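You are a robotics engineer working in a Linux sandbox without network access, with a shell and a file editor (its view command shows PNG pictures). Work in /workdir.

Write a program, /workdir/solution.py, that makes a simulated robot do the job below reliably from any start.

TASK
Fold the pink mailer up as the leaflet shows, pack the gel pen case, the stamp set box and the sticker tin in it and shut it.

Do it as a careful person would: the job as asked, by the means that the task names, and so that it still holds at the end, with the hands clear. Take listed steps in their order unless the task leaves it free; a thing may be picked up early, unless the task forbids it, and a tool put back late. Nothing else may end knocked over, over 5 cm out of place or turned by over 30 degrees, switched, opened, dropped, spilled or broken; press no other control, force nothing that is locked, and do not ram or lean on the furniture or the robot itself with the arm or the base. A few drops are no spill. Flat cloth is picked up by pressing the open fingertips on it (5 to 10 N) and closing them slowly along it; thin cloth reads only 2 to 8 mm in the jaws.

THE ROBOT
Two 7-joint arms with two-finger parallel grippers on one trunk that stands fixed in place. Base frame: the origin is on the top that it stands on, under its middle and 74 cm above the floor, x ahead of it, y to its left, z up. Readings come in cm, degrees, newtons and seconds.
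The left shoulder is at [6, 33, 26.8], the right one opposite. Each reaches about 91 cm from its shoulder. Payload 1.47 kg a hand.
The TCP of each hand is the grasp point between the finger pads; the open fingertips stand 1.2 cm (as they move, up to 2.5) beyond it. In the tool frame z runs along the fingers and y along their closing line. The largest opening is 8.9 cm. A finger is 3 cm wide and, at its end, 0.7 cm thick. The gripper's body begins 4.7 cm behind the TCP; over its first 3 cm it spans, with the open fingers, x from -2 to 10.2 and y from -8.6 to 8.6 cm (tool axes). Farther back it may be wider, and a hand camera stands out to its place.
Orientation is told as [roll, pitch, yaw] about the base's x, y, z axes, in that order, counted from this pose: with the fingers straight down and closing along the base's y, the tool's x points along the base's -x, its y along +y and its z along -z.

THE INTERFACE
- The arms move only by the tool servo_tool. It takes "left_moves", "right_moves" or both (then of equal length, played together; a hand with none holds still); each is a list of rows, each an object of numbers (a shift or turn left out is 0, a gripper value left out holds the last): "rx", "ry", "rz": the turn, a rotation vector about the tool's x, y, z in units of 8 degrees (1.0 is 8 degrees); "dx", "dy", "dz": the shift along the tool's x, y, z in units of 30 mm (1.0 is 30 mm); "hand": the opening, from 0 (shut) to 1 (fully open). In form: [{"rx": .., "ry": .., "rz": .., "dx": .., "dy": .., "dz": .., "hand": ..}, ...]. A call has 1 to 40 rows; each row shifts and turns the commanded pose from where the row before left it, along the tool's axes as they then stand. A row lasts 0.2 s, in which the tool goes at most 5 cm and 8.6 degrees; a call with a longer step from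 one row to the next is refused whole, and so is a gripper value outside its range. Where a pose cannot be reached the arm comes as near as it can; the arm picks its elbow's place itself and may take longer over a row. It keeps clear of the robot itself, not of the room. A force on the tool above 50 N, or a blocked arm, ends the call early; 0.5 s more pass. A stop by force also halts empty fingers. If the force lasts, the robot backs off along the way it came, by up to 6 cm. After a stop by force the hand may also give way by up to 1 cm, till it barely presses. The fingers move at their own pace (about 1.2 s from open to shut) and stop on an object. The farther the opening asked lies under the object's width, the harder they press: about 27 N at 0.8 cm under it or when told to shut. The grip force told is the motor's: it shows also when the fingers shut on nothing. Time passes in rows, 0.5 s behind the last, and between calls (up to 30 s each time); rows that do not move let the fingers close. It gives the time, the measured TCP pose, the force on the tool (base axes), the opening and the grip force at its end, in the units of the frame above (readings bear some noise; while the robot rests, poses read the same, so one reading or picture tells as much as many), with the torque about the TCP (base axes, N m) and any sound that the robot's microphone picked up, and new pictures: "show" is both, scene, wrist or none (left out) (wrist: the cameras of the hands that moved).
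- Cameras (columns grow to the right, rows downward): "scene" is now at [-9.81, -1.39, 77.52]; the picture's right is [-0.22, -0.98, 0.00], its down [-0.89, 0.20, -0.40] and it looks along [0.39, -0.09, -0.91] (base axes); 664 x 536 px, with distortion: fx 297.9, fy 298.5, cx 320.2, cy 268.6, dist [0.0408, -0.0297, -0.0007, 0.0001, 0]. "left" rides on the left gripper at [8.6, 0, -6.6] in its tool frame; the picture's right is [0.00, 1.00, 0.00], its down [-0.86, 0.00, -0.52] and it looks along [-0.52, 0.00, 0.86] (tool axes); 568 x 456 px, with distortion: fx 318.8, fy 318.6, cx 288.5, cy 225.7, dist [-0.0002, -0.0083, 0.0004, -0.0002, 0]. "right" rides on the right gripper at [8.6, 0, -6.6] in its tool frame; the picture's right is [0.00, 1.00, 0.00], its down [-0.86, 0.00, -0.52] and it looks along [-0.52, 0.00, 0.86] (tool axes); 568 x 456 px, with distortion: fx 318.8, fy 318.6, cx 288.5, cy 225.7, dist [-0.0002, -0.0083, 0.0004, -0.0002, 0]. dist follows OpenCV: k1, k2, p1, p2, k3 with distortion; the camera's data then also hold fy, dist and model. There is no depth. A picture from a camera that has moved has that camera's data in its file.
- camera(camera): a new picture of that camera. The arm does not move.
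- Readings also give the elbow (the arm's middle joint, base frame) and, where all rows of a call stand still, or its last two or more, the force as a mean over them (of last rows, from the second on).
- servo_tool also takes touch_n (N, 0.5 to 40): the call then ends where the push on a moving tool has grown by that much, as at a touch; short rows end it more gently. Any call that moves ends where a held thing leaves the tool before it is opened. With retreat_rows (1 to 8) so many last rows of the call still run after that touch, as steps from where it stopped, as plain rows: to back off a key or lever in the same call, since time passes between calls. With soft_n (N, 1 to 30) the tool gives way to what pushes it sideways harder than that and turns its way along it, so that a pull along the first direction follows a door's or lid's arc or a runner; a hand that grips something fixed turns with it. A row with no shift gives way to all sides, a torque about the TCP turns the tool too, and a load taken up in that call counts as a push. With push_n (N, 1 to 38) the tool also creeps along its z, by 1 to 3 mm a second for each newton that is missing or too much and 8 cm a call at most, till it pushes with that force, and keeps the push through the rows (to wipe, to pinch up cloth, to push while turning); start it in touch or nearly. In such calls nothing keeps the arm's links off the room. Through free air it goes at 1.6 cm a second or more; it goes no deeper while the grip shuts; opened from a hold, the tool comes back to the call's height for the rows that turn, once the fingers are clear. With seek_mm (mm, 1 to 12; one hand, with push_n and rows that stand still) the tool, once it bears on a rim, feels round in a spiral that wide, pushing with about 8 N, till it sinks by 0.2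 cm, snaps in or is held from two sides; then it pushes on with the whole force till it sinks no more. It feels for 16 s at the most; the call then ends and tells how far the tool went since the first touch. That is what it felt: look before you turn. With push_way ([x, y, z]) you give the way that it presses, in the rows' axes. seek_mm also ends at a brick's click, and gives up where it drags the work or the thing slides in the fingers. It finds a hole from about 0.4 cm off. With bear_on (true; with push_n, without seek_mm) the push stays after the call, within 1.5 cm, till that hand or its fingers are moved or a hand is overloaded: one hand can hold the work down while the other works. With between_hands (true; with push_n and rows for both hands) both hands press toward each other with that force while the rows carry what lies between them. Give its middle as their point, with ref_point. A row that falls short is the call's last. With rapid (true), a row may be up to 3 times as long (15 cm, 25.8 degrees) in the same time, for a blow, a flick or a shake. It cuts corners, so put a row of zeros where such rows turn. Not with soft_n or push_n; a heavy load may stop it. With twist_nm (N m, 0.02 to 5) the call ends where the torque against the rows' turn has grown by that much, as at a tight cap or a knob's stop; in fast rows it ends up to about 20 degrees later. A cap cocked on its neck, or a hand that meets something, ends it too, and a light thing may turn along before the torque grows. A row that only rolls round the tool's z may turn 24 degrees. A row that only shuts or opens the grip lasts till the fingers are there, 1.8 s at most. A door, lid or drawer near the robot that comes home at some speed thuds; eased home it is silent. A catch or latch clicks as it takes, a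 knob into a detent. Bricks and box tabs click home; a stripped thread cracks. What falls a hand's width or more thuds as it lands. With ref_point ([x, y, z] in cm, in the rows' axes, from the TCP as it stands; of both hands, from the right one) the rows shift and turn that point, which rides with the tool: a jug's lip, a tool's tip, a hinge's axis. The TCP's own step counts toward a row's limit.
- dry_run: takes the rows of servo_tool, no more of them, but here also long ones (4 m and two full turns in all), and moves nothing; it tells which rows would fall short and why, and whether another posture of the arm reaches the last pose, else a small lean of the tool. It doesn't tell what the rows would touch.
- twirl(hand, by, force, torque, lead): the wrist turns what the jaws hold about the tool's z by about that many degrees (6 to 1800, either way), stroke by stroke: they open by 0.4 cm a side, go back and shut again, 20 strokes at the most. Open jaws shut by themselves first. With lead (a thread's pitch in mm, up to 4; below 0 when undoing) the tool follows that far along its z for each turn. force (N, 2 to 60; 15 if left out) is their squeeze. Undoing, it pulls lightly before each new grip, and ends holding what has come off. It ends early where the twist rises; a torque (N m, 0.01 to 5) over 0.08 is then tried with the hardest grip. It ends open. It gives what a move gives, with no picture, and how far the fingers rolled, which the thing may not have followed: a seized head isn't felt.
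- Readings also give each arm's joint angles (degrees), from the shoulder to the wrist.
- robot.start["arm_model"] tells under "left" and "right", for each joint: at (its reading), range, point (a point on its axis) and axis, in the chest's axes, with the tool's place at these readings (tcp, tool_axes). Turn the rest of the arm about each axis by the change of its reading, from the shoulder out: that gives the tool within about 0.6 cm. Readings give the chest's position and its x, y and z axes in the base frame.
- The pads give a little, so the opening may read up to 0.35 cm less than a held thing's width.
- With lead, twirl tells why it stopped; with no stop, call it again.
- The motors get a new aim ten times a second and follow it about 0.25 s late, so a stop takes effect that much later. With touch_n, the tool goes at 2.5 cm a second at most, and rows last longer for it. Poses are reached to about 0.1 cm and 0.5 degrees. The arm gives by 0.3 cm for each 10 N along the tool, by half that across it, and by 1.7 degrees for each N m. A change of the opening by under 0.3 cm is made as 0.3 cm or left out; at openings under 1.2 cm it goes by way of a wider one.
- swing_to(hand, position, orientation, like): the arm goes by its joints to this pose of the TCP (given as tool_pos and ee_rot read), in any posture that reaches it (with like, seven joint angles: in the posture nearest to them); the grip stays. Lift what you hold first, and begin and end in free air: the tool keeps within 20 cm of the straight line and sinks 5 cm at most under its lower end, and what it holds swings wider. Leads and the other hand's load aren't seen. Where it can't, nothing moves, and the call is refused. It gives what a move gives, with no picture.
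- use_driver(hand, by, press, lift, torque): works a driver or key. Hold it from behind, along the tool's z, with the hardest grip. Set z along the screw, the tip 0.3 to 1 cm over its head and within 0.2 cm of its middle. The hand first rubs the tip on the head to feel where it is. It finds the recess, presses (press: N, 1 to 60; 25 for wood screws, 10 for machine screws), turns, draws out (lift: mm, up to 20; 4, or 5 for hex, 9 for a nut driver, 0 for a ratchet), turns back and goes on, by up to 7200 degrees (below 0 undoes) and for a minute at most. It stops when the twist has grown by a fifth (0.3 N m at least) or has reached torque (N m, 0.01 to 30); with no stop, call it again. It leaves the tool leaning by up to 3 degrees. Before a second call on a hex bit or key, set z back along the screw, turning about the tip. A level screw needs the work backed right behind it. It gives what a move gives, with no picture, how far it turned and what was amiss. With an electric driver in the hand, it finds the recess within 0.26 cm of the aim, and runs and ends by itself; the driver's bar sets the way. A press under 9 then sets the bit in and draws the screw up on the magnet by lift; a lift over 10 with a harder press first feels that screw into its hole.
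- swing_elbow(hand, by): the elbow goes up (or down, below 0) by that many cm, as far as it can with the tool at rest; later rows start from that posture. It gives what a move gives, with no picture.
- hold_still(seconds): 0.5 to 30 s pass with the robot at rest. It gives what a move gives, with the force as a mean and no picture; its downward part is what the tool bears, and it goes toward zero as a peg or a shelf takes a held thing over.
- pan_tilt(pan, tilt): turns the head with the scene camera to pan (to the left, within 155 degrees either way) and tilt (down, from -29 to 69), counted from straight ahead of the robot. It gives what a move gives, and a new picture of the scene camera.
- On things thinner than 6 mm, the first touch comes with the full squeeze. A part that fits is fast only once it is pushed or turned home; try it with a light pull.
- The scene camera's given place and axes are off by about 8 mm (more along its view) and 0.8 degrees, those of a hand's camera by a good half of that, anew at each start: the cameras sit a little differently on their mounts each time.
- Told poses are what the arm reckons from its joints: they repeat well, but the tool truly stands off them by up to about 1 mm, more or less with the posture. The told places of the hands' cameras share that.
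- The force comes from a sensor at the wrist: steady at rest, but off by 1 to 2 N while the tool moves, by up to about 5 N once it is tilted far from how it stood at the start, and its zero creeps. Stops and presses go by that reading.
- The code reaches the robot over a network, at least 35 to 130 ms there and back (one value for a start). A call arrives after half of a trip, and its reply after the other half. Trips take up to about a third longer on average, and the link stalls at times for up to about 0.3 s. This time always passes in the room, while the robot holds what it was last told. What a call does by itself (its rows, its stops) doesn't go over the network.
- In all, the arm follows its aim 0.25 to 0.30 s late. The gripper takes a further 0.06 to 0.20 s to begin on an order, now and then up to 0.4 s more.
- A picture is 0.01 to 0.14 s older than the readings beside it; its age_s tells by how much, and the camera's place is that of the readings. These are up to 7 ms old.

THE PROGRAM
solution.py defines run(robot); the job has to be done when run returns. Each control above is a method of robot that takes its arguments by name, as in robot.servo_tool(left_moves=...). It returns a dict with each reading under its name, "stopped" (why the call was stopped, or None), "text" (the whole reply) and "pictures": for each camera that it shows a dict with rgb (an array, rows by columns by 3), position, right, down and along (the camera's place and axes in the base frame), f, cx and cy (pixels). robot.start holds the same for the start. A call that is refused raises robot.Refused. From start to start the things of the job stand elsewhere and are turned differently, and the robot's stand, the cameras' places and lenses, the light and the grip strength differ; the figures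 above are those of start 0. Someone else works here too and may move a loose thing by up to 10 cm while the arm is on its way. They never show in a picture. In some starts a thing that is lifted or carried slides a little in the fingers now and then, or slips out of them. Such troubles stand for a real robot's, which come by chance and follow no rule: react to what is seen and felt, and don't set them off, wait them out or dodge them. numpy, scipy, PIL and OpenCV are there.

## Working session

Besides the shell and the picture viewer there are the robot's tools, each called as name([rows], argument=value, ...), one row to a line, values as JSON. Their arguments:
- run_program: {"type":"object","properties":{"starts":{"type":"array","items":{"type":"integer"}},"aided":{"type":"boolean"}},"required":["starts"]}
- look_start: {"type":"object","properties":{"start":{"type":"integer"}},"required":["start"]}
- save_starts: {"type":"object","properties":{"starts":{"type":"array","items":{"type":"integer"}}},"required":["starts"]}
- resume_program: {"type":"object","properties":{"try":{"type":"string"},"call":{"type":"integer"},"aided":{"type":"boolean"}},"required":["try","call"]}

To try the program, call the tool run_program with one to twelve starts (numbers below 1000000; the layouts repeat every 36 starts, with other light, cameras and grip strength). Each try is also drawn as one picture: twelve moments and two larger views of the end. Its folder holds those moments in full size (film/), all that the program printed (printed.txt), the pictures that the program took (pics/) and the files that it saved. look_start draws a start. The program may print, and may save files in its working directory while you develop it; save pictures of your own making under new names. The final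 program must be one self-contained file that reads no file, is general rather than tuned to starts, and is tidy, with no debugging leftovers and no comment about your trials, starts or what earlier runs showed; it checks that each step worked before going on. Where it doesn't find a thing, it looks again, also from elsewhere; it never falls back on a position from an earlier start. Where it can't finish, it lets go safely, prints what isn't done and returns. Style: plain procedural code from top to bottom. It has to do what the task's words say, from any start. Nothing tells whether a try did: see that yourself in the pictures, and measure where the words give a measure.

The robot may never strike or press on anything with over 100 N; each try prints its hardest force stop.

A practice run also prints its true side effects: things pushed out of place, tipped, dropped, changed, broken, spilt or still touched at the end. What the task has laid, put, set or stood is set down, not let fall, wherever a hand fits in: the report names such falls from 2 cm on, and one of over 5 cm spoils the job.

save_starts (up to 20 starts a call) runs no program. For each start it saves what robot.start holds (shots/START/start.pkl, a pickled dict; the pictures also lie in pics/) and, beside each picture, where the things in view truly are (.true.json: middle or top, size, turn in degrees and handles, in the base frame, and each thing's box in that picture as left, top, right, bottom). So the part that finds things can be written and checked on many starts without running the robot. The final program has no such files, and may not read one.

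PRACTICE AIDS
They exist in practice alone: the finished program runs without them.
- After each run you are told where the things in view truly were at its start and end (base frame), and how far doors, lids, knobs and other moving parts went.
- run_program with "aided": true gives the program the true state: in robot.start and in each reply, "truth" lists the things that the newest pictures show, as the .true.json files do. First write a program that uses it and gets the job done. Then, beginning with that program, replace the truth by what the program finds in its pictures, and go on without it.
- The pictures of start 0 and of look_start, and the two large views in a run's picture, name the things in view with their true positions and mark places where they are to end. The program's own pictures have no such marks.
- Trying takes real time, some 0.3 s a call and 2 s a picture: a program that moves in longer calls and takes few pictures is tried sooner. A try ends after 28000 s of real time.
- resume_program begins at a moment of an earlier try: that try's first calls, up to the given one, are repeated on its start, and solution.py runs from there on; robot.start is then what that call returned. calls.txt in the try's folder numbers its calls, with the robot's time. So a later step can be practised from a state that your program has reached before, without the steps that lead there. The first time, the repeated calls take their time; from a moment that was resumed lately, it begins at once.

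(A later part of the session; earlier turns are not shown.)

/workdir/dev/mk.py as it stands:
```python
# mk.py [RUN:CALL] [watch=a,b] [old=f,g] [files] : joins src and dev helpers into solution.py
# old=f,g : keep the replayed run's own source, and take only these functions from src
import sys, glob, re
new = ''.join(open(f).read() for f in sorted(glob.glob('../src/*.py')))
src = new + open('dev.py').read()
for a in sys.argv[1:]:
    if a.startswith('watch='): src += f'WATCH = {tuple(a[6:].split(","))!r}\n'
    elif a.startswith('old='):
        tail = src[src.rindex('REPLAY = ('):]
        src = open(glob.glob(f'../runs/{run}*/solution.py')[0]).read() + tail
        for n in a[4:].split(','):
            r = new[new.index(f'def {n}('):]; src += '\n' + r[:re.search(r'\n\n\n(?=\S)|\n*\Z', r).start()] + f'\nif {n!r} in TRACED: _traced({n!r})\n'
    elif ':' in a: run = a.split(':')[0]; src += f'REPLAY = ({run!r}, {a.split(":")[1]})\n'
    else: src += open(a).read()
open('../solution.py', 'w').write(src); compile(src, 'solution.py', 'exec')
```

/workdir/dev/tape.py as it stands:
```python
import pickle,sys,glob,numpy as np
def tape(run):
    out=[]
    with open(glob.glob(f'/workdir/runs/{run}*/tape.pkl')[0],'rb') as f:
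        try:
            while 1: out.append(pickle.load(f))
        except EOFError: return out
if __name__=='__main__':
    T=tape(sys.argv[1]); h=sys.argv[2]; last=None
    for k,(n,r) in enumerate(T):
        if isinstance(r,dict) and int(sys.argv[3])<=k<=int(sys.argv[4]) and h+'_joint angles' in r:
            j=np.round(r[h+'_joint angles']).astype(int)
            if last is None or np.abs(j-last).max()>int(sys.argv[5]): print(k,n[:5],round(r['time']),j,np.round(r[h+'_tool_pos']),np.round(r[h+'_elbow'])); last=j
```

View /workdir/runs/077_start14/film.png

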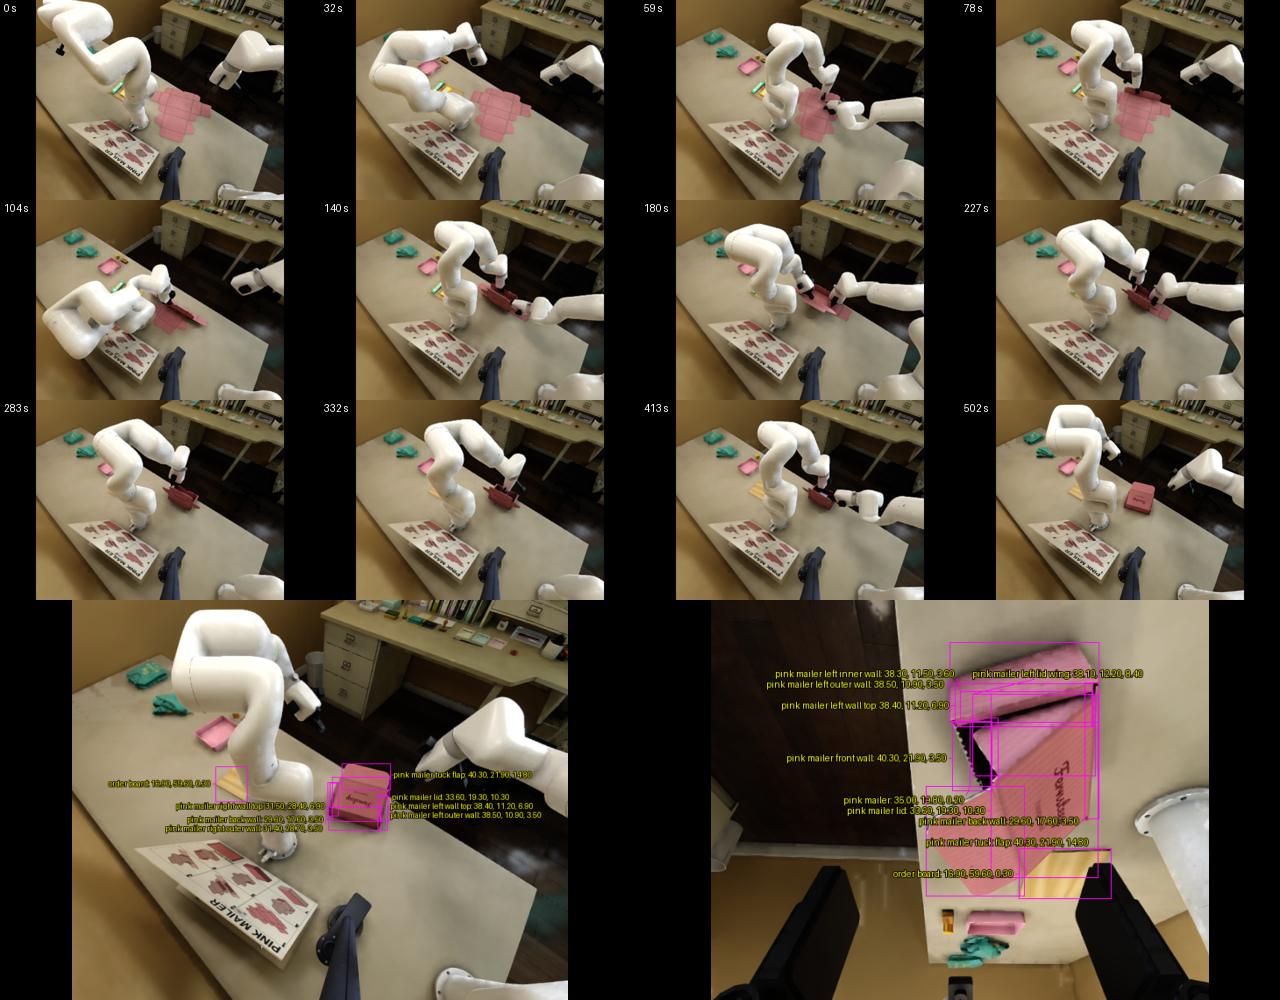

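```bash
cd /workdir/dev; cat fz.py; python3 fz.py 077_start14 227 259 left right | cut -c1-200; echo; python3 fz.py 077_start18 236 268 left right | cut -c1-200; grep -n "tuck_flap\|fold_wing\|press_lid" ../runs/077_start18/log.txt
```

```text
from tape import *
T=tape(sys.argv[1])
for k in range(int(sys.argv[2]),int(sys.argv[3])+1):
    r=T[k][1]
    if isinstance(r,dict) and 'left_tool_pos' in r: print(k,T[k][0][:3],*[f"{h[0]}{np.round(r[h+'_tool_pos'],2)} F{np.round(r[h+'_wrist_force']).astype(int)} w{r[h+'_gripper_width']:.1f}"+(f" {np.round(r[h+'_joint angles']).astype(int)}" if h in sys.argv[4:] else '') for h in('left','right')])
228 ser l[47.33 23.19  5.27] F[0 0 1] w0.3 [-13   9  22 141  23  29  84] r[43.39  5.21 12.58] F[0 0 0] w8.8 [ 36  13   6 122  26  35 106]
229 ser l[47.34 23.19  5.27] F[1 0 1] w0.3 [-13   9  22 141  23  29  84] r[43.34  5.19 12.53] F[0 0 0] w8.8 [ 36  13   6 122  26  35 105]
230 ser l[47.33 23.19  5.27] F[0 0 1] w0.3 [-13   9  22 141  23  29  84] r[42.97  9.1   8.26] F[0 0 1] w8.8 [ 39  22   7 118  26  30 107]
231 ser l[47.35 23.2   5.24] F[1 0 0] w0.3 [-12   9  22 141  23  28  84] r[43.07  9.09  7.69] F[0 0 3] w8.9 [ 39  23   7 119  27  29 107]
232 ser l[47.34 23.2   5.24] F[1 1 0] w0.3 [-13  10  22 141  23  28  84] r[43.08  9.17  7.66] F[-2 -2 12] w8.9 [ 38  23   8 118  28  28 106]
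233 ser l[47.34 23.21  5.24] F[1 1 0] w0.3 [-13  10  22 141  23  28  84] r[43.13  9.18  7.62] F[-4 -6 20] w8.9 [ 38  23   8 118  28  28 105]
234 ser l[47.35 23.21  5.24] F[1 1 0] w0.3 [-13  10  22 141  23  28  84] r[43.18  9.19  7.6 ] F[-5 -7 23] w9.0 [ 38  23   8 118  28  28 105]
235 ser l[47.41 23.11  5.24] F[0 0 0] w2.4 [-13  10  22 141  23  28  84] r[43.2   9.19  7.6 ] F[-5 -7 23] w9.0 [ 38  23   8 118  28  28 105]
236 ser l[47.34 23.18 13.26] F[0 0 0] w2.4 [-13  -3  21 138  23  43  86] r[43.21  9.2   7.6 ] F[-5 -7 23] w9.0 [ 38  23   8 118  28  28 105]
237 ser l[46.57 38.47 24.14] F[0 0 0] w0.0 [-20  -8   0 125  25  72 -25] r[43.23  9.22  7.6 ] F[-4 -6 22] w9.0 [ 37  23   8 118  28  28 105]
239 ser l[35.72 25.46 14.16] F[1 0 0] w0.0 [-23 -14   4 157  57  69 -51] r[43.38  9.34  7.49] F[ 0 -1 19] w9.0 [ 38  23   8 118  28  28 105]
240 hol l[35.69 25.47 14.15] F[1 0 1] w0.0 [-23 -14   4 157  57  69 -51] r[43.37  9.34  7.48] F[ 0 -2 18] w9.0 [ 38  23   8 118  28  27 105]
241 ser l[34.28 42.27 20.65] F[0 0 0] w0.0 [-34 -14  -9 139  31  83 -49] r[43.37  9.34  7.48] F[ 0 -2 18] w9.0 [ 38  23   8 118  28  27 105]
243 ser l[46.63 38.71 24.07] F[0 0 0] w0.0 [-25  -7   4 124  26  72 -26] r[43.36  9.34  7.48] F[-1 -1 18] w9.0 [ 38  23   8 118  28  27 105]
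245 ser l[28.97 27.02 16.27] F[0 0 0] w0.0 [-27 -32  -1 166  45  77 -47] r[43.37  9.34  7.47] F[ 0 -1 18] w9.0 [ 38  23   8 118  28  27 105]
246 ser l[44.27 28.05  9.22] F[0 0 2] w0.0 [-20   9   4 139  57  62 -55] r[43.36  9.34  7.45] F[ 0 -1 18] w9.1 [ 38  23   8 118  28  27 105]
247 hol l[44.27 28.05  9.17] F[ 0 -1  2] w0.0 [-20   9   4 139  57  62 -55] r[43.36  9.35  7.44] F[ 0 -1 18] w9.1 [ 38  23   8 118  28  27 105]
248 ser l[51.61 24.53  6.33] F[0 0 0] w0.0 [-15  24   7 123  56  60 -44] r[43.    9.08  6.23] F[1 0 0] w8.8 [ 38  24   8 119  28  27 106]
249 ser l[48.3  24.33  9.68] F[1 1 1] w0.0 [-16  15   6 130  56  63 -43] r[43.21  9.07  6.28] F[0 0 0] w8.8 [ 38  25   8 118  27  27 106]
250 hol l[48.31 24.31  9.67] F[0 1 0] w0.0 [-16  15   6 130  56  63 -43] r[43.2   9.07  6.28] F[0 0 0] w8.8 [ 38  25   8 118  27  27 106]
251 ser l[50.19 24.41 16.44] F[0 0 0] w0.0 [-16   9   6 126  52  69 -34] r[43.2   9.08  6.27] F[0 0 0] w8.8 [ 38  25   8 118  27  27 106]
252 ser l[48.2  24.29  9.4 ] F[0 1 1] w0.0 [-16  15   6 131  56  62 -43] r[43.21  9.05  6.27] F[0 0 0] w8.8 [ 38  25   8 118  27  27 106]
253 ser l[50.85 24.47 15.92] F[0 0 0] w0.0 [-16  11   6 125  52  69 -34] r[43.21  9.08  6.28] F[0 0 1] w8.8 [ 38  25   8 118  27  27 106]
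254 ser l[44.67 24.12 17.05] F[1 0 0] w0.0 [-16  -4   5 140  56  66 -42] r[43.2   9.09  6.27] F[0 0 1] w8.8 [ 38  25   8 118  28  27 106]
255 ser l[44.97 24.21  8.89] F[1 3 1] w0.0 [-16   9   6 140  62  59 -54] r[43.21  9.04  6.29] F[ 1 -2  1] w8.9 [ 38  25   8 118  27  27 106]
256 hol l[44.96 24.21  8.89] F[1 3 1] w0.0 [-16   9   6 140  62  59 -54] r[43.21  9.04  6.29] F[ 1 -2  1] w8.9 [ 38  25   8 118  27  27 106]
257 ser l[44.94 24.07 16.86] F[0 0 0] w0.0 [-16  -3   5 140  57  66 -42] r[43.2   9.1   6.28] F[1 0 0] w8.8 [ 38  25   8 118  27  27 106]
258 ser l[40.86 44.21 16.56] F[0 0 0] w0.0 [-31   8 -11 126  39  85 -56] r[43.2   9.08  6.27] F[1 0 0] w8.8 [ 39  25   8 118  27  27 106]

237 ser l[ 44.16 -15.02  12.65] F[-2  1  0] w8.9 [ 82  31 -39 104  48  46 105] r[ 49.32 -32.58   5.23] F[0 1 0] w0.3 [-55  18  49 136   3  33  83]
238 ser l[ 44.13 -15.04  12.66] F[-2  1  0] w8.9 [ 82  31 -39 104  48  46 104] r[ 49.33 -32.59   5.23] F[0 0 0] w0.3 [-55  18  49 136   3  33  83]
239 ser l[ 44.07 -19.     8.32] F[-2  2  0] w8.9 [ 80  40 -36  97  54  44 104] r[ 49.32 -32.59   5.24] F[0 0 0] w0.3 [-55  18  49 136   3  33  83]
240 ser l[ 44.12 -18.94   7.84] F[-2  2  2] w8.9 [ 80  41 -35  97  54  44 104] r[ 49.32 -32.59   5.22] F[0 0 0] w0.3 [-55  18  49 136   3  33  83]
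241 ser l[ 44.14 -19.04   7.8 ] F[-4  4 11] w8.9 [ 80  41 -35  97  55  43 103] r[ 49.32 -32.6    5.21] F[0 0 0] w0.3 [-55  18  49 136   2  33  83]
242 ser l[ 44.17 -19.06   7.78] F[-8  7 17] w8.9 [ 79  41 -35  97  55  43 103] r[ 49.34 -32.6    5.21] F[ 0 -1  0] w0.3 [-55  18  49 136   2  33  83]
243 ser l[ 44.22 -19.06   7.75] F[-9  9 22] w8.9 [ 79  41 -34  97  55  43 103] r[ 49.35 -32.62   5.21] F[ 1 -2  0] w0.3 [-55  18  49 136   2  33  83]
244 ser l[ 44.23 -19.06   7.75] F[-9 10 23] w8.9 [ 79  41 -34  97  55  43 102] r[ 49.35 -32.63   5.21] F[ 1 -2  0] w0.3 [-55  18  49 136   2  33  83]
245 ser l[ 44.24 -19.07   7.75] F[-9 10 23] w8.9 [ 79  41 -34  97  55  43 102] r[ 49.33 -32.6    5.25] F[0 0 0] w2.4 [-55  18  49 136   3  33  83]
246 ser l[ 44.25 -19.08   7.75] F[-8  9 23] w8.9 [ 79  41 -34  97  55  43 102] r[ 49.3  -32.56  13.32] F[0 0 0] w2.4 [-61   3  56 133  18  48  74]
247 ser l[ 44.27 -19.1    7.75] F[-8  8 22] w8.9 [ 79  41 -34  97  55  43 102] r[ 49.24 -47.88  24.1 ] F[0 0 0] w0.0 [-80   9  53 109  16  77 -30]
249 ser l[ 44.38 -19.27   7.74] F[-5  4 20] w9.0 [ 79  41 -34  97  56  43 103] r[ 38.08 -35.41  14.18] F[1 1 1] w0.0 [-89  -1  56 141  44  77 -57]
250 hol l[ 44.37 -19.28   7.74] F[-5  4 20] w9.0 [ 79  41 -34  97  56  43 103] r[ 38.09 -35.42  14.21] F[1 0 1] w0.0 [-89  -1  56 141  44  78 -57]
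251 ser l[ 44.38 -19.28   7.73] F[-4  4 20] w9.0 [ 79  41 -34  97  55  43 103] r[ 37.   -52.29  20.65] F[0 0 0] w0.0 [-94   7  46 119  24  88 -52]
253 ser l[ 44.37 -19.28   7.73] F[-4  3 20] w9.0 [ 79  41 -34  97  55  43 103] r[ 49.21 -48.06  24.1 ] F[ 0  0 -1] w0.0 [-83  10  56 109  15  76 -29]
255 ser l[ 44.37 -19.29   7.73] F[-4  3 20] w9.0 [ 79  41 -34  97  56  43 103] r[ 31.51 -37.32  16.64] F[0 0 0] w0.0 [-92 -18  48 146  43  92 -66]
256 ser l[ 44.36 -19.29   7.71] F[-4  3 20] w9.0 [ 79  41 -34  97  56  42 103] r[ 46.49 -37.51   9.16] F[ 0 -1  1] w0.0 [-77  28  52 127  26  60 -42]
257 hol l[ 44.37 -19.3    7.71] F[-4  3 20] w9.0 [ 79  41 -34  97  55  42 103] r[ 46.48 -37.51   9.19] F[ 0 -1  2] w0.0 [-77  28  52 127  26  60 -42]
258 ser l[ 44.3  -19.3    7.62] F[-5  3 19] w9.1 [ 79  41 -34  97  55  42 102] r[ 50.48 -33.66   9.54] F[2 0 0] w0.0 [-68  34  51 120  24  60 -30]
259 hol l[ 44.3  -19.3    7.62] F[-5  3 19] w9.1 [ 79  41 -34  97  55  42 102] r[ 50.45 -33.66   9.53] F[2 0 0] w0.0 [-68  34  51 120  24  60 -30]
260 ser l[ 44.3 -19.3   7.6] F[-5  3 19] w9.1 [ 79  41 -34  97  55  42 102] r[ 52.22 -33.63  16.27] F[0 0 0] w0.0 [-69  28  54 114  26  69 -25]
261 ser l[ 44.29 -19.3    7.58] F[-5  3 19] w9.1 [ 79  41 -34  97  55  42 102] r[ 50.33 -33.63   9.3 ] F[ 3 -1  1] w0.0 [-67  33  50 120  25  60 -30]
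262 ser l[ 44.3  -19.3    7.57] F[-4  3 19] w9.1 [ 79  41 -34  97  55  42 102] r[ 52.95 -33.65  15.76] F[0 0 0] w0.0 [-67  30  53 113  25  68 -24]
263 ser l[ 44.3  -19.3    7.57] F[-4  2 18] w9.1 [ 79  41 -34  97  55  42 102] r[ 46.79 -33.54  16.9 ] F[ 0  0 -1] w0.0 [-82  13  60 128  38  70 -41]
264 ser l[ 44.32 -19.29   7.56] F[-4  3 18] w9.1 [ 79  41 -34  97  55  42 102] r[ 47.08 -33.57   8.75] F[1 1 3] w0.0 [-74  28  54 130  30  56 -42]
265 hol l[ 44.32 -19.29   7.56] F[-4  2 18] w9.1 [ 79  41 -34  97  55  42 102] r[ 47.05 -33.58   8.74] F[1 0 3] w0.0 [-74  28  54 130  30  56 -42]
266 ser l[ 44.33 -19.29   7.56] F[-4  2 18] w9.1 [ 79  41 -34  97  55  42 102] r[ 47.   -33.52  16.7 ] F[0 0 0] w0.0 [-81  13  60 128  38  69 -40]
267 ser l[ 44.32 -19.29   7.56] F[-4  3 18] w9.1 [ 79  41 -34  97  55  42 102] r[ 43.97 -53.92  16.39] F[-1  0  0] w0.0 [-86  32  46 104  16  86 -42]
104:[406s c230] == fold_wing left
107:[434s c246] == fold_wing right
111:[452s c254] == tuck_flap right
112:[482s c262] == press_lid right
```

```bash
cd /workdir/dev; cat dev.py; python3 mk.py 077_start14:244 watch=tuck_flap; tail -8 ../runs/077_start14/calls.txt | cut -c1-150
```

```text
import builtins, pickle, time as _time
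_log = open('log.txt', 'w')
NCALL = [0]
def note(*a):
    if TAPE: return
    builtins.print(f"[{STATE['reply'].get('time', 0):.0f}s c{NCALL[0]}]", *a, file=_log, flush=True)
TRACED = ('raise_front', 'raise_back', 'fold_ears', 'take_ears', 'roll_side', 'take_side', 'bend_lid_back', 'pack_item', 'shut', 'fold_wing', 'tuck_flap', 'press_lid', 'drag')
REPLAY = None; WATCH = (); TAPE = []; STAGE = ['']
def _pack(out):
    if isinstance(out, dict) and out.get('pictures'):
        return dict(out, pictures={k: dict(p, rgb=cv2.imencode('.png', p['rgb'])[1].tobytes()) for k, p in out['pictures'].items()})
    return out
def _unpack(out):
    if isinstance(out, dict) and out.get('pictures'):
        return dict(out, pictures={k: dict(p, rgb=cv2.imdecode(np.frombuffer(p['rgb'], np.uint8), 1)) for k, p in out['pictures'].items()})
    return out
def _record(n, out):
    with open('tape.pkl', 'ab') as f: pickle.dump((n, out), f)
class Spy:
    def __init__(s, r): s.r = r; s.Refused = r.Refused; s.start = r.start
    def __getattr__(s, n):
        f = getattr(s.r, n)
        def g(**k):
            while TAPE and TAPE[0][0] == 'peek': _record(*TAPE.pop(0)); NCALL[0] += 1
            NCALL[0] += 1
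            if TAPE:
                m, out = TAPE.pop(0); assert m == n, (m, n, NCALL); _record(m, out); out = _unpack(out)
                if not TAPE: builtins.print('--- live', NCALL[0], STATE['reply']['time'], s.r.start.get('time'), file=_log, flush=True)
                if isinstance(out, str): raise s.Refused(out)
            else:
                try: out = f(**k)
                except s.Refused as why: _record(n, str(why)); raise
                _record(n, _pack(out))
            if n == 'camera': STATE['truth'] = out.get('truth', [])
            return out
        return g
def begin(robot):
    start = robot.start
    if REPLAY:
        import glob
        with open(glob.glob(f'/workdir/runs/{REPLAY[0]}*/tape.pkl')[0], 'rb') as f: TAPE.extend(pickle.load(f) for _ in range(REPLAY[1] + 1))
        start = _unpack(TAPE.pop(0)[1])
    _record('start', _pack(start))
    STATE['robot'] = Spy(robot); STATE['reply'] = start
    load_arms(start)
    STATE['aim'] = {h: (measured(h), opening(h)) for h in HANDS}
def peek(tag='', camera='scene'):
    if TAPE: return
    NCALL[0] += 1; STATE['truth'] = STATE['robot'].r.camera(camera=camera).get('truth', []); _record('peek', None)
    B = STATE['box']; s = ' ' + tag
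    for h in HANDS:
        p = apply(inverse(B) @ measured(h), [0, 0, tip_length(opening(h))]); f = B[:3, :3].T @ force(h)
        s += f' {h[0].upper()}({p[0]:.1f} {p[1]:.1f} {p[2]:.2f} w{opening(h):.1f} F {f[0]:.0f} {f[1]:.0f} {f[2]:.0f})'
    note(s, _off(B), *[f'{_short(k)}={v:.{1 if k in ("front", "back") else 0}f}' for k, v in sorted(true_folds().items()) if abs(v - STATE['folds'].get(k, 0)) > 2.5 or k in ('front', 'back')])
_move_hands = move_hands
def move_hands(ways, *a, **k):
    if TAPE or STAGE[-1] not in WATCH: return _move_hands(ways, *a, **k)
    for targets in zip(*ways.values()):
        ok = _move_hands({h: [t] for h, t in zip(ways, targets)}, *a, **k); peek()
        if not ok: return False
    return True
def true_folds():
    out = {}
    for t in STATE.get('truth', []):
        if 'now' in t:
            n = t['name'][12:].replace('left', '#').replace('right', 'left').replace('#', 'right')
            for a, b in (('front wall', 'front'), ('back wall', 'back'), ('tuck flap', 'tuck'), ('outer wall', 'outer'), ('inner wall', 'inner'), ('wall top', 'top'), ('lid wing', 'wing')): n = n.replace(a, b)
            out[n] = t['now']
    return out
_short = lambda k: "".join(w[0] for w in k.split()) if " " in k else k
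def _off(B, name='pink mailer', turn_=90):
    m = next((t for t in STATE.get('truth', []) if t['name'] == name), None)
    if not m: return '?'
    c = apply(inverse(B), m['centre']); return f"({c[0]:.1f} {c[1]:.1f} z{m['centre'][2]:.1f} y{(m['yaw']-turn_-yaw_of(B)+90)%180-90:.0f} t{m['tilt']})"
def check_item(name, I, off): note('  item fit', round(STATE['fit'], 2), 'off', round(off, 1), 'true at', _off(I, name, 0))
_take = take_picture
def take_picture(hand):
    p = _take(hand); q = {k: v for k, v in p.items() if k not in ('rgb', 'red', 'blue', 'light', 'pink', 'free')}
    import sys; fr = sys._getframe(1); names = []
    while fr and len(names) < 4: names.append(f'{fr.f_code.co_name}'); fr = fr.f_back
    q.update(png=cv2.imencode('.png', p['rgb'])[1].tobytes(), tag='<'.join(n for n in names if n not in ('look', '_look', 'check')), call=NCALL[0], truth=STATE['truth'], folds=true_folds(), box=STATE.get('box'), guess=dict(STATE['folds']), mount=dict(STATE['mount']))
    with open('shots.pkl', 'ab') as f: pickle.dump(q, f)
    return p
_look = look
def look(hand, loose=(), picture=None):
    before = STATE['box']; ok = _look(hand, loose, picture); d = inverse(before) @ STATE['box']; tf = true_folds()
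    note(f"look {hand[0]} {'ok' if ok else 'BAD'} {STATE['share']:.2f} moved({d[0,3]:.1f} {d[1,3]:.1f} {yaw_of(d):.0f})", *[f"{_short(n)}={STATE['folds'].get(n, 0):.0f}" for n in loose], '| true', _off(STATE['box']),
         *[f'{_short(k)}={v:.0f}' for k, v in tf.items() if k in loose or abs(v - STATE['folds'].get(k, 0)) > 4])
    return ok
def _traced(name):
    f = globals()[name]
    def g(*a, **k):
        note('==', name, *[x for x in a if isinstance(x, str)]); STAGE.append(name)
        try: return f(*a, **k)
        finally: STAGE.pop()
    globals()[name] = g
for _n in TRACED: 
    if _n in globals(): _traced(_n)
254 485.1 s servo_tool
255 488.3 s servo_tool
256 494.9 s hold_still
257 496.2 s servo_tool
258 499.0 s servo_tool
259 499.1 s camera
260 500.5 s servo_tool
261 502.3 s servo_tool
```

resume_program(try="077_start14", call=244, aided=true)

```text
start 14: the program ran to its end; ended at 552 s after 78 calls; force stops 0; side effects: none; picture: runs/078_start14/film.png
truly, at the start (base frame, cm): pink mailer middle [37.6, 19.6, 0.2], turned 111.0 degrees; gel pen case middle [15.6, 68.0, 1.4], turned 9.0 degrees; pink mailer inside top [37.2, 19.4, 0.3], turned 111.0 degrees; stamp set box middle [16.9, 59.6, 1.5], turned 9.0 degrees; sticker tin middle [18.1, 51.2, 1.4], turned 9.0 degrees; pink mailer left outer wall middle [42.3, 7.5, 0.2], turned to 0.0 degrees (shut 90.0, open 0.0); pink mailer left wall top middle [43.7, 4.1, 0.2], turned to 0.0 degrees (shut 90.0, open 0.0); pink mailer left back ear middle [33.6, 5.3, 0.2], turned to 0.0 degrees (shut 90.0, open 0.0); pink mailer left inner wall middle [45.0, 0.7, 0.2], turned to 0.0 degrees (shut 90.0, open 0.0); pink mailer left front ear middle [50.2, 11.9, 0.2], turned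 to -0.0 degrees (shut 90.0, open 0.0); pink mailer left lid wing middle [24.8, 2.8, 0.2], turned to 0.0 degrees (shut 90.0, open 0.0); pink mailer back wall middle [29.1, 16.2, 0.2], turned to 0.0 degrees (shut 90.0, open 0.0); pink mailer front wall middle [46.0, 22.9, 0.2], turned to -0.0 degrees (shut 90.0, open 0.0); pink mailer lid middle [20.8, 13.0, 0.2], turned to 0.0 degrees (shut 90.0, open 0.0); order board middle [16.9, 59.6, 0.3], turned 9.0 degrees; pink mailer tuck flap middle [12.8, 9.8, 0.2], turned to -0.0 degrees (shut 90.0, open 0.0)
truly, at the end (base frame, cm): pink mailer middle [35.1, 19.8, 0.2], turned 110.0 degrees; stamp set box middle [35.9, 20.2, 2.8], turned -71.0 degrees; sticker tin middle [35.3, 20.0, 4.4], turned -71.0 degrees; pink mailer tuck flap middle [40.5, 21.8, 14.9], turned to 18.1 degrees (shut 90.0, open 0.0); pink mailer left lid wing middle [38.0, 12.1, 8.4], turned to 95.2 degrees (shut 90.0, open 0.0); pink mailer left wall top middle [38.2, 11.1, 6.9], turned to 86.4 degrees (shut 90.0, open 0.0); pink mailer lid middle [33.7, 19.3, 10.3], turned to 52.0 degrees (shut 90.0, open 0.0); pink mailer left outer wall middle [38.3, 10.8, 3.5], turned to 89.6 degrees (shut 90.0, open 0.0); pink mailer left inner wall middle [38.1, 11.4, 3.6], turned to 92.9 degrees (shut 90.0, open 0.0); pink mailer front wall middle [40.5, 21.7, 3.5], turned to 90.6 degrees (shut 90.0, open 0.0); pink mailer right lid wing middle [32.5, 27.4, 8.4], turned to 99.6 degrees (shut 90.0, open 0.0); pink mailer right wall top middle [32.0, 28.5, 6.9], turned to 81.5 degrees (shut 90.0, open 0.0); pink mailer right front ear middle [34.9, 29.6, 3.3], turned to 89.5 degrees (shut 90.0, open 0.0); pink mailer back wall middle [29.7, 17.9, 3.5], turned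 to 89.5 degrees (shut 90.0, open 0.0); pink mailer right outer wall middle [31.8, 28.8, 3.5], turned to 89.6 degrees (shut 90.0, open 0.0); order board middle [16.9, 59.6, 0.3], turned 9.0 degrees
truly, parts that move: pink mailer left outer wall turns from 90 (shut) to 0 (open) degrees: 0 at the start, -0.6 to 90.4 on the way, 89.6 at the end; pink mailer left wall top turns from 90 (shut) to 0 (open) degrees: 0 at the start, 0 to 87.2 on the way, 86.4 at the end; pink mailer left back ear turns from 90 (shut) to 0 (open) degrees: 0 at the start, 0 to 159.8 on the way, 89.7 at the end; pink mailer left inner wall turns from 90 (shut) to 0 (open) degrees: 0 at the start, 0 to 106.3 on the way, 92.9 at the end; pink mailer left front ear turns from 90 (shut) to 0 (open) degrees: -0 at the start, -0 to 164.1 on the way, 89.9 at the end; pink mailer left lid wing turns from 90 (shut) to 0 (open) degrees: 0 at the start, 0 to 164.9 on the way, 95.2 at the end; pink mailer back wall turns from 90 (shut) to 0 (open) degrees: 0 at the start, 0 to 137.1 on the way, 89.5 at the end; pink mailer front wall turns from 90 (shut) to 0 (open) degrees: -0 at the start, -43.3 to 91.2 on the way, 90.6 at the end
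Done: the mailer is folded, packed and shut.
```

```bash
cd /workdir/dev; grep -A45 "== tuck_flap" ../runs/078_start14/log.txt | cut -c1-190
```

```text
[453s c244] == tuck_flap left
[482s c246]   L(-13.0 18.6 14.70 w0.0 F -0 -0 -0) R(0.2 -10.7 6.35 w9.0 F -0 -0 17) (-0.2 0.1 z0.2 y0 t0) back=89.3 front=90.2 lt=82 lw=100 lid=-18 ri=93 rt=87
[484s c248]   L(-13.0 5.5 14.73 w0.0 F 0 -0 -0) R(0.2 -10.7 6.35 w9.0 F -0 -1 18) (-0.2 0.1 z0.2 y0 t0) back=89.3 front=90.2 lw=100 lid=-18 ri=93 rt=87
[485s c250]   L(-10.9 5.6 16.01 w0.0 F -0 0 -0) R(0.2 -10.7 6.35 w9.0 F -1 -1 18) (-0.2 0.1 z0.2 y0 t0) back=89.6 front=90.2 lw=100 lid=-14 ri=93 rt=87
[486s c252]   L(-8.5 5.5 16.63 w0.0 F -1 -0 -0) R(0.2 -10.7 6.36 w9.1 F -1 -1 18) (-0.2 0.1 z0.2 y0 t0) back=91.0 front=90.2 lw=100 lid=-5 ri=93 rt=87
[488s c254]   L(-6.0 5.6 16.65 w0.0 F -1 0 -1) R(0.2 -10.7 6.36 w9.1 F -1 -1 18) (-0.2 0.1 z0.2 y0 t0) front=90.2 lt=82 lw=100 lid=8 ri=93 rt=87
[489s c256]   L(-3.6 5.6 15.98 w0.0 F -2 0 0) R(0.2 -10.7 6.36 w9.1 F -1 -1 18) (-0.2 0.1 z0.2 y0 t0) front=90.2 lt=82 lw=100 lid=22 ri=93 rt=87
[490s c258]   L(-1.5 5.6 14.81 w0.0 F -3 -0 0) R(0.2 -10.7 6.36 w9.1 F -0 0 17) (-0.2 0.1 z0.2 y0 t0) li=98 lt=82 lw=100 lid=37 ri=93 rt=87
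[491s c260]   L(0.3 5.6 13.04 w0.0 F -2 0 1) R(0.2 -10.7 6.36 w9.1 F -0 0 17) (-0.1 0.1 z0.2 y0 t0) li=98 lt=82 lw=100 lid=52 ri=93 rt=87
[492s c262]   L(1.6 5.6 10.96 w0.0 F -1 0 1) R(0.2 -10.7 6.35 w9.1 F -0 0 17) (-0.1 0.1 z0.2 y0 t0) li=98 lt=82 lw=100 lid=67 ri=93 rt=87
[493s c264]   L(2.1 5.5 9.07 w0.0 F -1 1 1) R(0.2 -10.7 6.35 w9.1 F -0 0 17) (-0.1 0.1 z0.2 y0 t0) li=98 lt=82 lw=100 ri=93 rt=87
[494s c266]   L(2.3 5.6 7.62 w0.0 F -1 0 2) R(0.2 -10.7 6.35 w9.1 F -0 0 17) (-0.1 0.1 z0.2 y0 t0) li=98 lt=82 lw=100 ri=93 rt=87
[504s c269]   L(10.5 1.6 7.43 w0.0 F -0 0 0) R(0.2 -10.8 6.32 w9.1 F -0 0 17) (-0.1 0.1 z0.2 y0 t0) front=90.2 lt=82 lid=88 ri=93 rt=87 tuck=3
[505s c271]   L(11.3 1.5 7.56 w0.0 F -0 0 1) R(0.2 -10.8 6.32 w9.1 F -0 -0 16) (-0.1 0.1 z0.2 y0 t0) front=90.2 lt=82 lid=88 ri=93 rt=87 tuck=3
[506s c273]   L(11.4 1.5 4.94 w0.0 F -0 -0 5) R(0.2 -10.8 6.32 w9.1 F -0 0 16) (-0.1 0.1 z0.2 y0 t0) front=91.1 lw=100 lid=87 ri=93 rt=87 tuck=30
[508s c275]   L(11.5 1.6 2.04 w0.0 F 3 -1 1) R(0.2 -10.8 6.30 w9.1 F -0 -0 16) (-0.2 0.1 z0.2 y0 t0) front=91.0 lw=100 lid=88 ri=93 rt=87 tuck=38
[509s c276] stopped: stopped in row 2 (right hand): the held thing left the tool; the commanded pose is now the measured one
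[510s c278]   L(10.4 1.5 2.97 w0.0 F 0 -0 -0) R(-0.0 -11.0 5.16 w8.8 F -0 0 -0) (-1.6 0.3 z0.2 y2 t0) front=90.8 lw=100 lid=54 ri=93 rt=87 tuck=18
[510s c279]   L(10.4 1.5 2.97 w0.0 F 0 -0 -0) R(-0.0 -11.0 5.16 w8.8 F -0 0 -0) (-1.6 0.3 z0.2 y2 t0) front=90.8 lw=100 lid=54 ri=93 rt=87 tuck=18
[511s c281]   L(9.5 1.6 4.35 w0.0 F 0 -1 -0) R(-0.0 -11.0 5.15 w8.8 F 0 0 0) (-1.6 0.3 z0.2 y2 t0) front=90.8 lw=100 lid=54 ri=93 rt=87 tuck=18
[512s c283]   L(8.4 1.6 6.18 w0.0 F 0 -0 -0) R(-0.0 -11.0 5.15 w8.8 F -0 1 0) (-1.6 0.3 z0.2 y2 t0) front=90.8 lt=82 lw=100 ri=93 rt=87 tuck=18
[514s c285]   L(7.3 1.6 7.76 w0.0 F 0 -0 0) R(-0.0 -11.0 5.15 w8.8 F -0 1 -0) (-1.7 0.2 z0.2 y2 t0) front=90.8 lw=100 lid=48 ri=93 rt=87 tuck=18
[515s c287]   L(5.9 1.6 8.20 w0.0 F 0 -0 -0) R(-0.1 -11.0 5.15 w8.8 F 0 0 0) (-2.1 0.3 z0.2 y4 t0) front=90.8 lw=100 lid=45 ri=93 rt=87 tuck=18
[519s c290]   L(8.0 1.5 7.98 w0.0 F 0 -0 -0) R(-0.0 -11.0 5.15 w8.8 F 0 0 0) (-2.1 0.3 z0.2 y4 t0) front=90.7 lw=100 lid=45 ri=93 rt=87 tuck=18
[520s c292]   L(11.5 1.6 8.40 w0.0 F 0 -0 0) R(-0.0 -11.0 5.15 w8.8 F 0 0 0) (-2.1 0.3 z0.2 y4 t0) back=89.4 front=90.7 lid=45 ri=93 rt=87 tuck=18
[522s c294]   L(12.1 1.6 14.42 w0.0 F 0 -0 -0) R(-0.0 -11.0 5.15 w8.8 F 0 0 -0) (-2.1 0.3 z0.2 y4 t0) back=89.4 front=90.7 lw=100 lid=45 ri=93 rt=87 tuck=18
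[523s c296]   L(7.8 1.6 14.85 w0.0 F 0 -0 -0) R(-0.1 -11.0 5.15 w8.8 F 0 0 0) (-2.1 0.3 z0.2 y4 t0) back=89.4 front=90.7 lw=100 lid=45 ri=93 rt=87 tuck=18
[524s c298]   L(7.8 1.6 12.38 w0.0 F 0 -0 0) R(-0.0 -11.0 5.15 w8.8 F 0 0 -0) (-2.1 0.3 z0.2 y4 t0) back=89.5 front=90.7 lw=100 lid=45 ri=93 rt=87 tuck=18
[526s c300]   L(7.2 1.5 11.30 w0.0 F -0 -0 0) R(-0.0 -11.0 5.15 w8.8 F 0 0 0) (-2.1 0.3 z0.2 y4 t0) front=90.7 lt=82 lw=100 lid=45 ri=93 rt=87 tuck=18
[527s c302]   L(6.1 1.6 10.97 w0.0 F 1 -0 0) R(-0.0 -11.0 5.15 w8.8 F 0 1 -0) (-2.2 0.3 z0.2 y4 t0) front=90.6 lt=82 lw=100 lid=44 ri=93 rt=87 tuck=18
[528s c304]   L(4.7 1.6 10.99 w0.0 F 0 0 -0) R(-0.0 -11.0 5.15 w8.8 F 0 1 -0) (-2.7 0.4 z0.2 y6 t0) front=90.6 lt=82 lw=100 lid=41 ri=93 rt=87 tuck=17
[529s c306]   L(4.9 1.5 9.96 w0.0 F 0 -0 0) R(-0.0 -11.0 5.15 w8.8 F 0 1 -0) (-2.7 0.4 z0.2 y7 t0) front=90.6 lt=82 lw=100 lid=43 ri=93 rt=87 tuck=17
[530s c308]   L(5.4 1.6 8.79 w0.0 F 0 1 1) R(-0.1 -11.0 5.15 w8.8 F 0 0 -0) (-2.7 0.3 z0.2 y7 t0) front=90.6 lw=100 lid=46 ri=93 rt=87 tuck=17
[531s c310]   L(5.9 1.6 7.97 w0.0 F 1 2 1) R(-0.1 -11.0 5.18 w8.9 F -0 -1 0) (-2.9 0.3 z0.2 y6 t0) front=90.6 lw=100 lid=50 ri=93 rt=87 tuck=17
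[532s c312]   L(8.6 1.5 8.39 w0.0 F 0 -0 0) R(-0.0 -11.0 5.17 w8.8 F -0 -0 0) (-2.8 0.3 z0.2 y6 t0) front=90.6 lw=100 lid=50 ri=93 rt=87 tuck=17
[534s c314]   L(8.6 1.6 14.34 w0.0 F 0 -0 0) R(-0.1 -11.0 5.15 w8.8 F 0 0 -0) (-2.8 0.3 z0.2 y6 t0) back=89.5 front=90.6 lw=100 lid=50 ri=93 rt=87 tuck=17
[534s c314] == press_lid left
[549s c320]   sticks out 3636 0
[549s c320]   sticks out 628 0
```

```bash
cd /workdir/runs; for f in $(grep -l "== tuck_flap" 0[3-7]*/log.txt); do n=$(grep -A40 "== tuck_flap" $f | grep -c " L("); [ $n -gt 5 ] && echo $f $n; done; grep -A36 "== tuck_flap" $(for f in $(grep -l "== tuck_flap" 0[3-6]*/log.txt); do n=$(grep -A40 "== tuck_flap" $f | grep -c " L("); [ $n -gt 5 ] && echo $f; done | tail -1) | cut -c1-170
```

```text
071_start8/log.txt 39
078_start14/log.txt 34
```

```bash
cd /workdir/runs; grep -A44 "== tuck_flap" 071_start8/log.txt | cut -c1-170 | sed 's/ri=[0-9]*//; s/rt=[0-9]*//; s/li=[0-9]*//; s/lt=[0-9]*//' | tail -36; ls -d 0[2-5]* | tr '\n' ' '; grep -l "tuck" 0[1-4]*/printed.txt | head
```

```text
[432s c246]   L(0.1 10.5 6.47 w9.0 F -1 1 18) R(1.3 -5.7 11.61 w0.0 F -1 1 2) (-0.0 -0.0 z0.2 y0 t0)   lid=62  
[434s c248]   L(0.1 10.5 6.47 w9.0 F -1 0 18) R(2.1 -5.7 9.24 w0.0 F -1 -1 2) (-0.0 -0.0 z0.2 y0 t0)   lid=77  
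[434s c250]   L(0.2 10.5 6.47 w9.0 F -1 0 18) R(2.1 -5.6 9.16 w0.0 F -0 -0 2) (-0.0 -0.0 z0.2 y0 t0)   lid=78  
[435s c252]   L(0.2 10.5 6.47 w9.0 F -1 0 18) R(2.3 -5.7 7.68 w0.0 F -1 0 2) (-0.0 -0.0 z0.2 y0 t0)   lid=87  
[444s c255]   L(0.2 10.5 6.45 w9.0 F -1 0 18) R(10.5 -1.6 7.53 w0.0 F -0 -0 1) (-0.0 -0.0 z0.2 y0 t0) back=91.1 front=90.0   lw=94 lid=88  
[445s c257]   L(0.2 10.5 6.45 w9.0 F -1 1 18) R(11.3 -1.7 7.58 w0.0 F -0 -0 1) (-0.0 -0.0 z0.2 y0 t0) back=91.1 front=90.0   lw=94 lid=88  
[446s c259]   L(0.2 10.5 6.45 w9.0 F -1 0 17) R(11.4 -1.7 4.93 w0.0 F -0 -1 5) (-0.0 -0.0 z0.2 y0 t0) back=91.1 front=91.0   lw=94 lid=87   tuck=30
[448s c261]   L(0.2 10.5 6.44 w9.0 F -1 0 17) R(11.5 -1.7 2.13 w0.0 F 3 0 1) (-0.0 -0.0 z0.2 y0 t0) back=90.1 front=91.0   lw=94 lid=88  tuck=41
[449s c263]   L(0.1 10.5 6.43 w9.0 F -1 1 17) R(10.9 -1.9 2.87 w0.0 F 6 -2 -0) (-0.2 -0.0 z0.2 y-1 t0) front=90.9   lw=94 lid=87   tuck=44
[450s c265]   L(0.1 10.5 6.43 w9.0 F -1 1 17) R(9.9 -1.9 4.23 w0.0 F 4 -2 1) (-0.2 -0.0 z0.2 y-1 t0) front=90.9   lw=94 lid=77   tuck=62
[451s c267]   L(0.1 10.5 6.42 w9.0 F -2 1 17) R(8.7 -1.8 6.14 w0.0 F 3 -2 1) (-0.2 -0.0 z0.2 y-1 t0) front=90.8   lw=94 lid=64   tuck=79
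[452s c269]   L(0.1 10.5 6.42 w9.0 F -1 1 17) R(7.6 -1.8 7.61 w0.0 F 2 -1 1) (-0.2 -0.0 z0.2 y-1 t0) front=90.8   lw=94 lid=55   tuck=89
[453s c271]   L(0.1 10.5 6.42 w9.0 F -1 1 17) R(6.1 -1.7 8.09 w0.0 F 2 -1 1) (-0.2 -0.0 z0.2 y-1 t0) front=90.8   lw=94 lid=48   tuck=103
[457s c274]   L(0.1 10.6 6.40 w9.0 F -2 1 17) R(8.1 -1.7 7.90 w0.0 F 1 -0 1) (-0.2 -0.0 z0.2 y-1 t0) front=90.8   lw=94 lid=51   tuck=82
[458s c276]   L(0.1 10.6 6.39 w9.0 F -2 1 17) R(11.6 -1.6 8.21 w0.0 F -0 0 0) (-0.2 -0.0 z0.2 y-1 t0) back=89.3 front=90.7   lw=94 lid=53   tuck=57
[459s c278]   L(0.1 10.6 6.39 w9.0 F -1 1 17) R(12.0 -1.6 14.31 w0.0 F -0 -0 0) (-0.2 -0.0 z0.2 y-1 t0) back=89.4 front=90.7   lw=94 lid=53   tuck=57
[460s c280]   L(0.1 10.6 6.39 w9.0 F -1 1 17) R(7.9 -1.7 14.78 w0.0 F -0 -0 0) (-0.2 -0.0 z0.2 y-1 t0) back=89.4 front=90.7   lw=94 lid=53   tuck=57
[462s c282]   L(0.1 10.6 6.39 w9.0 F -1 1 16) R(7.9 -1.7 12.29 w0.0 F 0 -0 1) (-0.2 -0.0 z0.2 y-1 t0) back=89.4 front=90.7   lw=94 lid=55   tuck=58
[463s c284]   L(0.1 10.6 6.39 w9.0 F -2 1 17) R(7.3 -1.7 11.25 w0.0 F 2 -0 1) (-0.2 -0.0 z0.2 y-1 t0) back=89.4 front=90.7   lw=94 lid=57   tuck=72
[464s c286]   L(0.1 10.6 6.40 w9.1 F -1 1 16) R(6.3 -1.7 10.91 w0.0 F 3 0 2) (-0.2 -0.0 z0.2 y-1 t0) front=90.7   lw=94 lid=57   tuck=90
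[464s c288]   L(0.1 10.6 6.39 w9.1 F -1 1 16) R(5.3 -1.7 10.96 w0.0 F 4 -0 2) (-0.2 -0.0 z0.2 y-1 t0) front=90.7   lw=94 lid=55   tuck=104
[466s c290]   L(0.1 10.6 6.39 w9.1 F -1 1 16) R(5.3 -1.7 9.97 w0.0 F 4 0 2) (-0.2 -0.0 z0.2 y-1 t0) front=90.7   lw=94 lid=60   tuck=109
[467s c292]   L(0.1 10.6 6.39 w9.1 F -1 1 16) R(5.8 -1.7 8.71 w0.0 F 3 0 1) (-0.2 -0.0 z0.2 y-1 t0) front=90.7   lw=94 lid=67   tuck=107
[467s c294]   L(0.1 10.6 6.38 w9.1 F -1 1 16) R(6.2 -1.7 7.82 w0.0 F 2 1 2) (-0.2 -0.0 z0.2 y-1 t0) front=90.7   lw=94 lid=72   tuck=103
[468s c296]   L(0.1 10.6 6.38 w9.1 F -1 1 16) R(8.5 -1.6 8.28 w0.0 F -0 -0 1) (-0.2 -0.0 z0.2 y-1 t0) front=89.9   lw=94 lid=71   tuck=102
[469s c298]   L(0.1 10.6 6.38 w9.1 F -1 1 16) R(8.6 -1.7 14.32 w0.0 F -0 -0 0) (-0.2 -0.0 z0.2 y-1 t0) back=88.5 front=89.8   lw=94 lid=71   tuck=102
[469s c298] == press_lid right
[470s c300]   L(0.1 10.6 6.38 w9.1 F -1 1 16) R(2.6 -1.7 15.44 w0.0 F -0 -0 0) (-0.2 -0.0 z0.2 y-1 t0) back=88.5 front=89.8   lw=94 lid=71   tuck=102
[472s c302]   L(0.1 10.6 6.38 w9.1 F -1 1 16) R(1.2 -1.6 12.75 w0.0 F -0 -0 1) (-0.2 -0.0 z0.2 y-1 t0) front=89.7   lw=94 lid=71   tuck=102
[473s c304]   L(0.1 10.6 6.37 w9.1 F -1 1 16) R(2.1 -1.7 10.89 w0.0 F -1 0 1) (-0.2 -0.0 z0.2 y-1 t0) front=89.5   lw=94 lid=71   tuck=102
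[474s c306]   L(0.1 10.6 6.37 w9.1 F -1 1 16) R(2.5 -1.7 9.55 w0.0 F -0 -1 1) (-0.2 -0.0 z0.2 y-1 t0) front=89.5   lw=94 lid=78   tuck=99
[475s c308]   L(0.1 10.6 6.37 w9.1 F -1 1 16) R(2.7 -1.7 8.35 w0.0 F -1 -0 1) (-0.2 -0.0 z0.2 y-1 t0) front=89.5   lw=94 lid=85   tuck=94
[476s c310]   L(0.1 10.6 6.36 w9.1 F -1 1 16) R(2.8 -1.7 7.48 w0.0 F 0 0 2) (-0.2 -0.0 z0.2 y-1 t0) front=89.5   lw=94 lid=90   tuck=90
[477s c312]   L(0.1 10.6 6.36 w9.1 F -1 1 16) R(2.8 -1.7 7.26 w0.0 F 0 0 1) (-0.2 -0.0 z0.2 y-1 t0) front=89.5   lw=94 lid=91   tuck=88
[485s c315]   L(0.1 10.6 6.36 w9.1 F -1 1 15) R(2.8 -1.7 15.20 w0.0 F -0 -0 0) (-0.2 -0.0 z0.2 y-1 t0) back=90.1 front=89.5   lw=94 lid=91   tuck=88
[487s c317]   L(0.1 10.6 6.36 w9.1 F -1 1 15) R(0.1 -22.1 14.92 w0.0 F -0 0 0) (-0.2 -0.0 z0.2 y-1 t0) back=90.1 front=89.5   lw=94 
020_start37 021_start1 021_start37 022_start37 023_start37 024_start37 025_start37 026_start37 027_start37 028_start37 029_start37 030_start37 031_start37 032_start37 033_start37 034_start37 035_start37 036_start37 037_start37 038_start37 039_start37 040_start37 041_start37 042_start37 043_start37 044_start37 045_start37 046_start1 046_start11 046_start13 046_start14 046_start17 046_start19 046_start21 046_start29 046_start3 046_start30 046_start6 046_start7 047_start14 048_start37 049_start37 050_start37 051_start37 052_start37 053_start37 054_start2 054_start37 055_start2 055_start37 055_start5 055_start8 056_start37 057_start37 058_start8 059_start37 
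```

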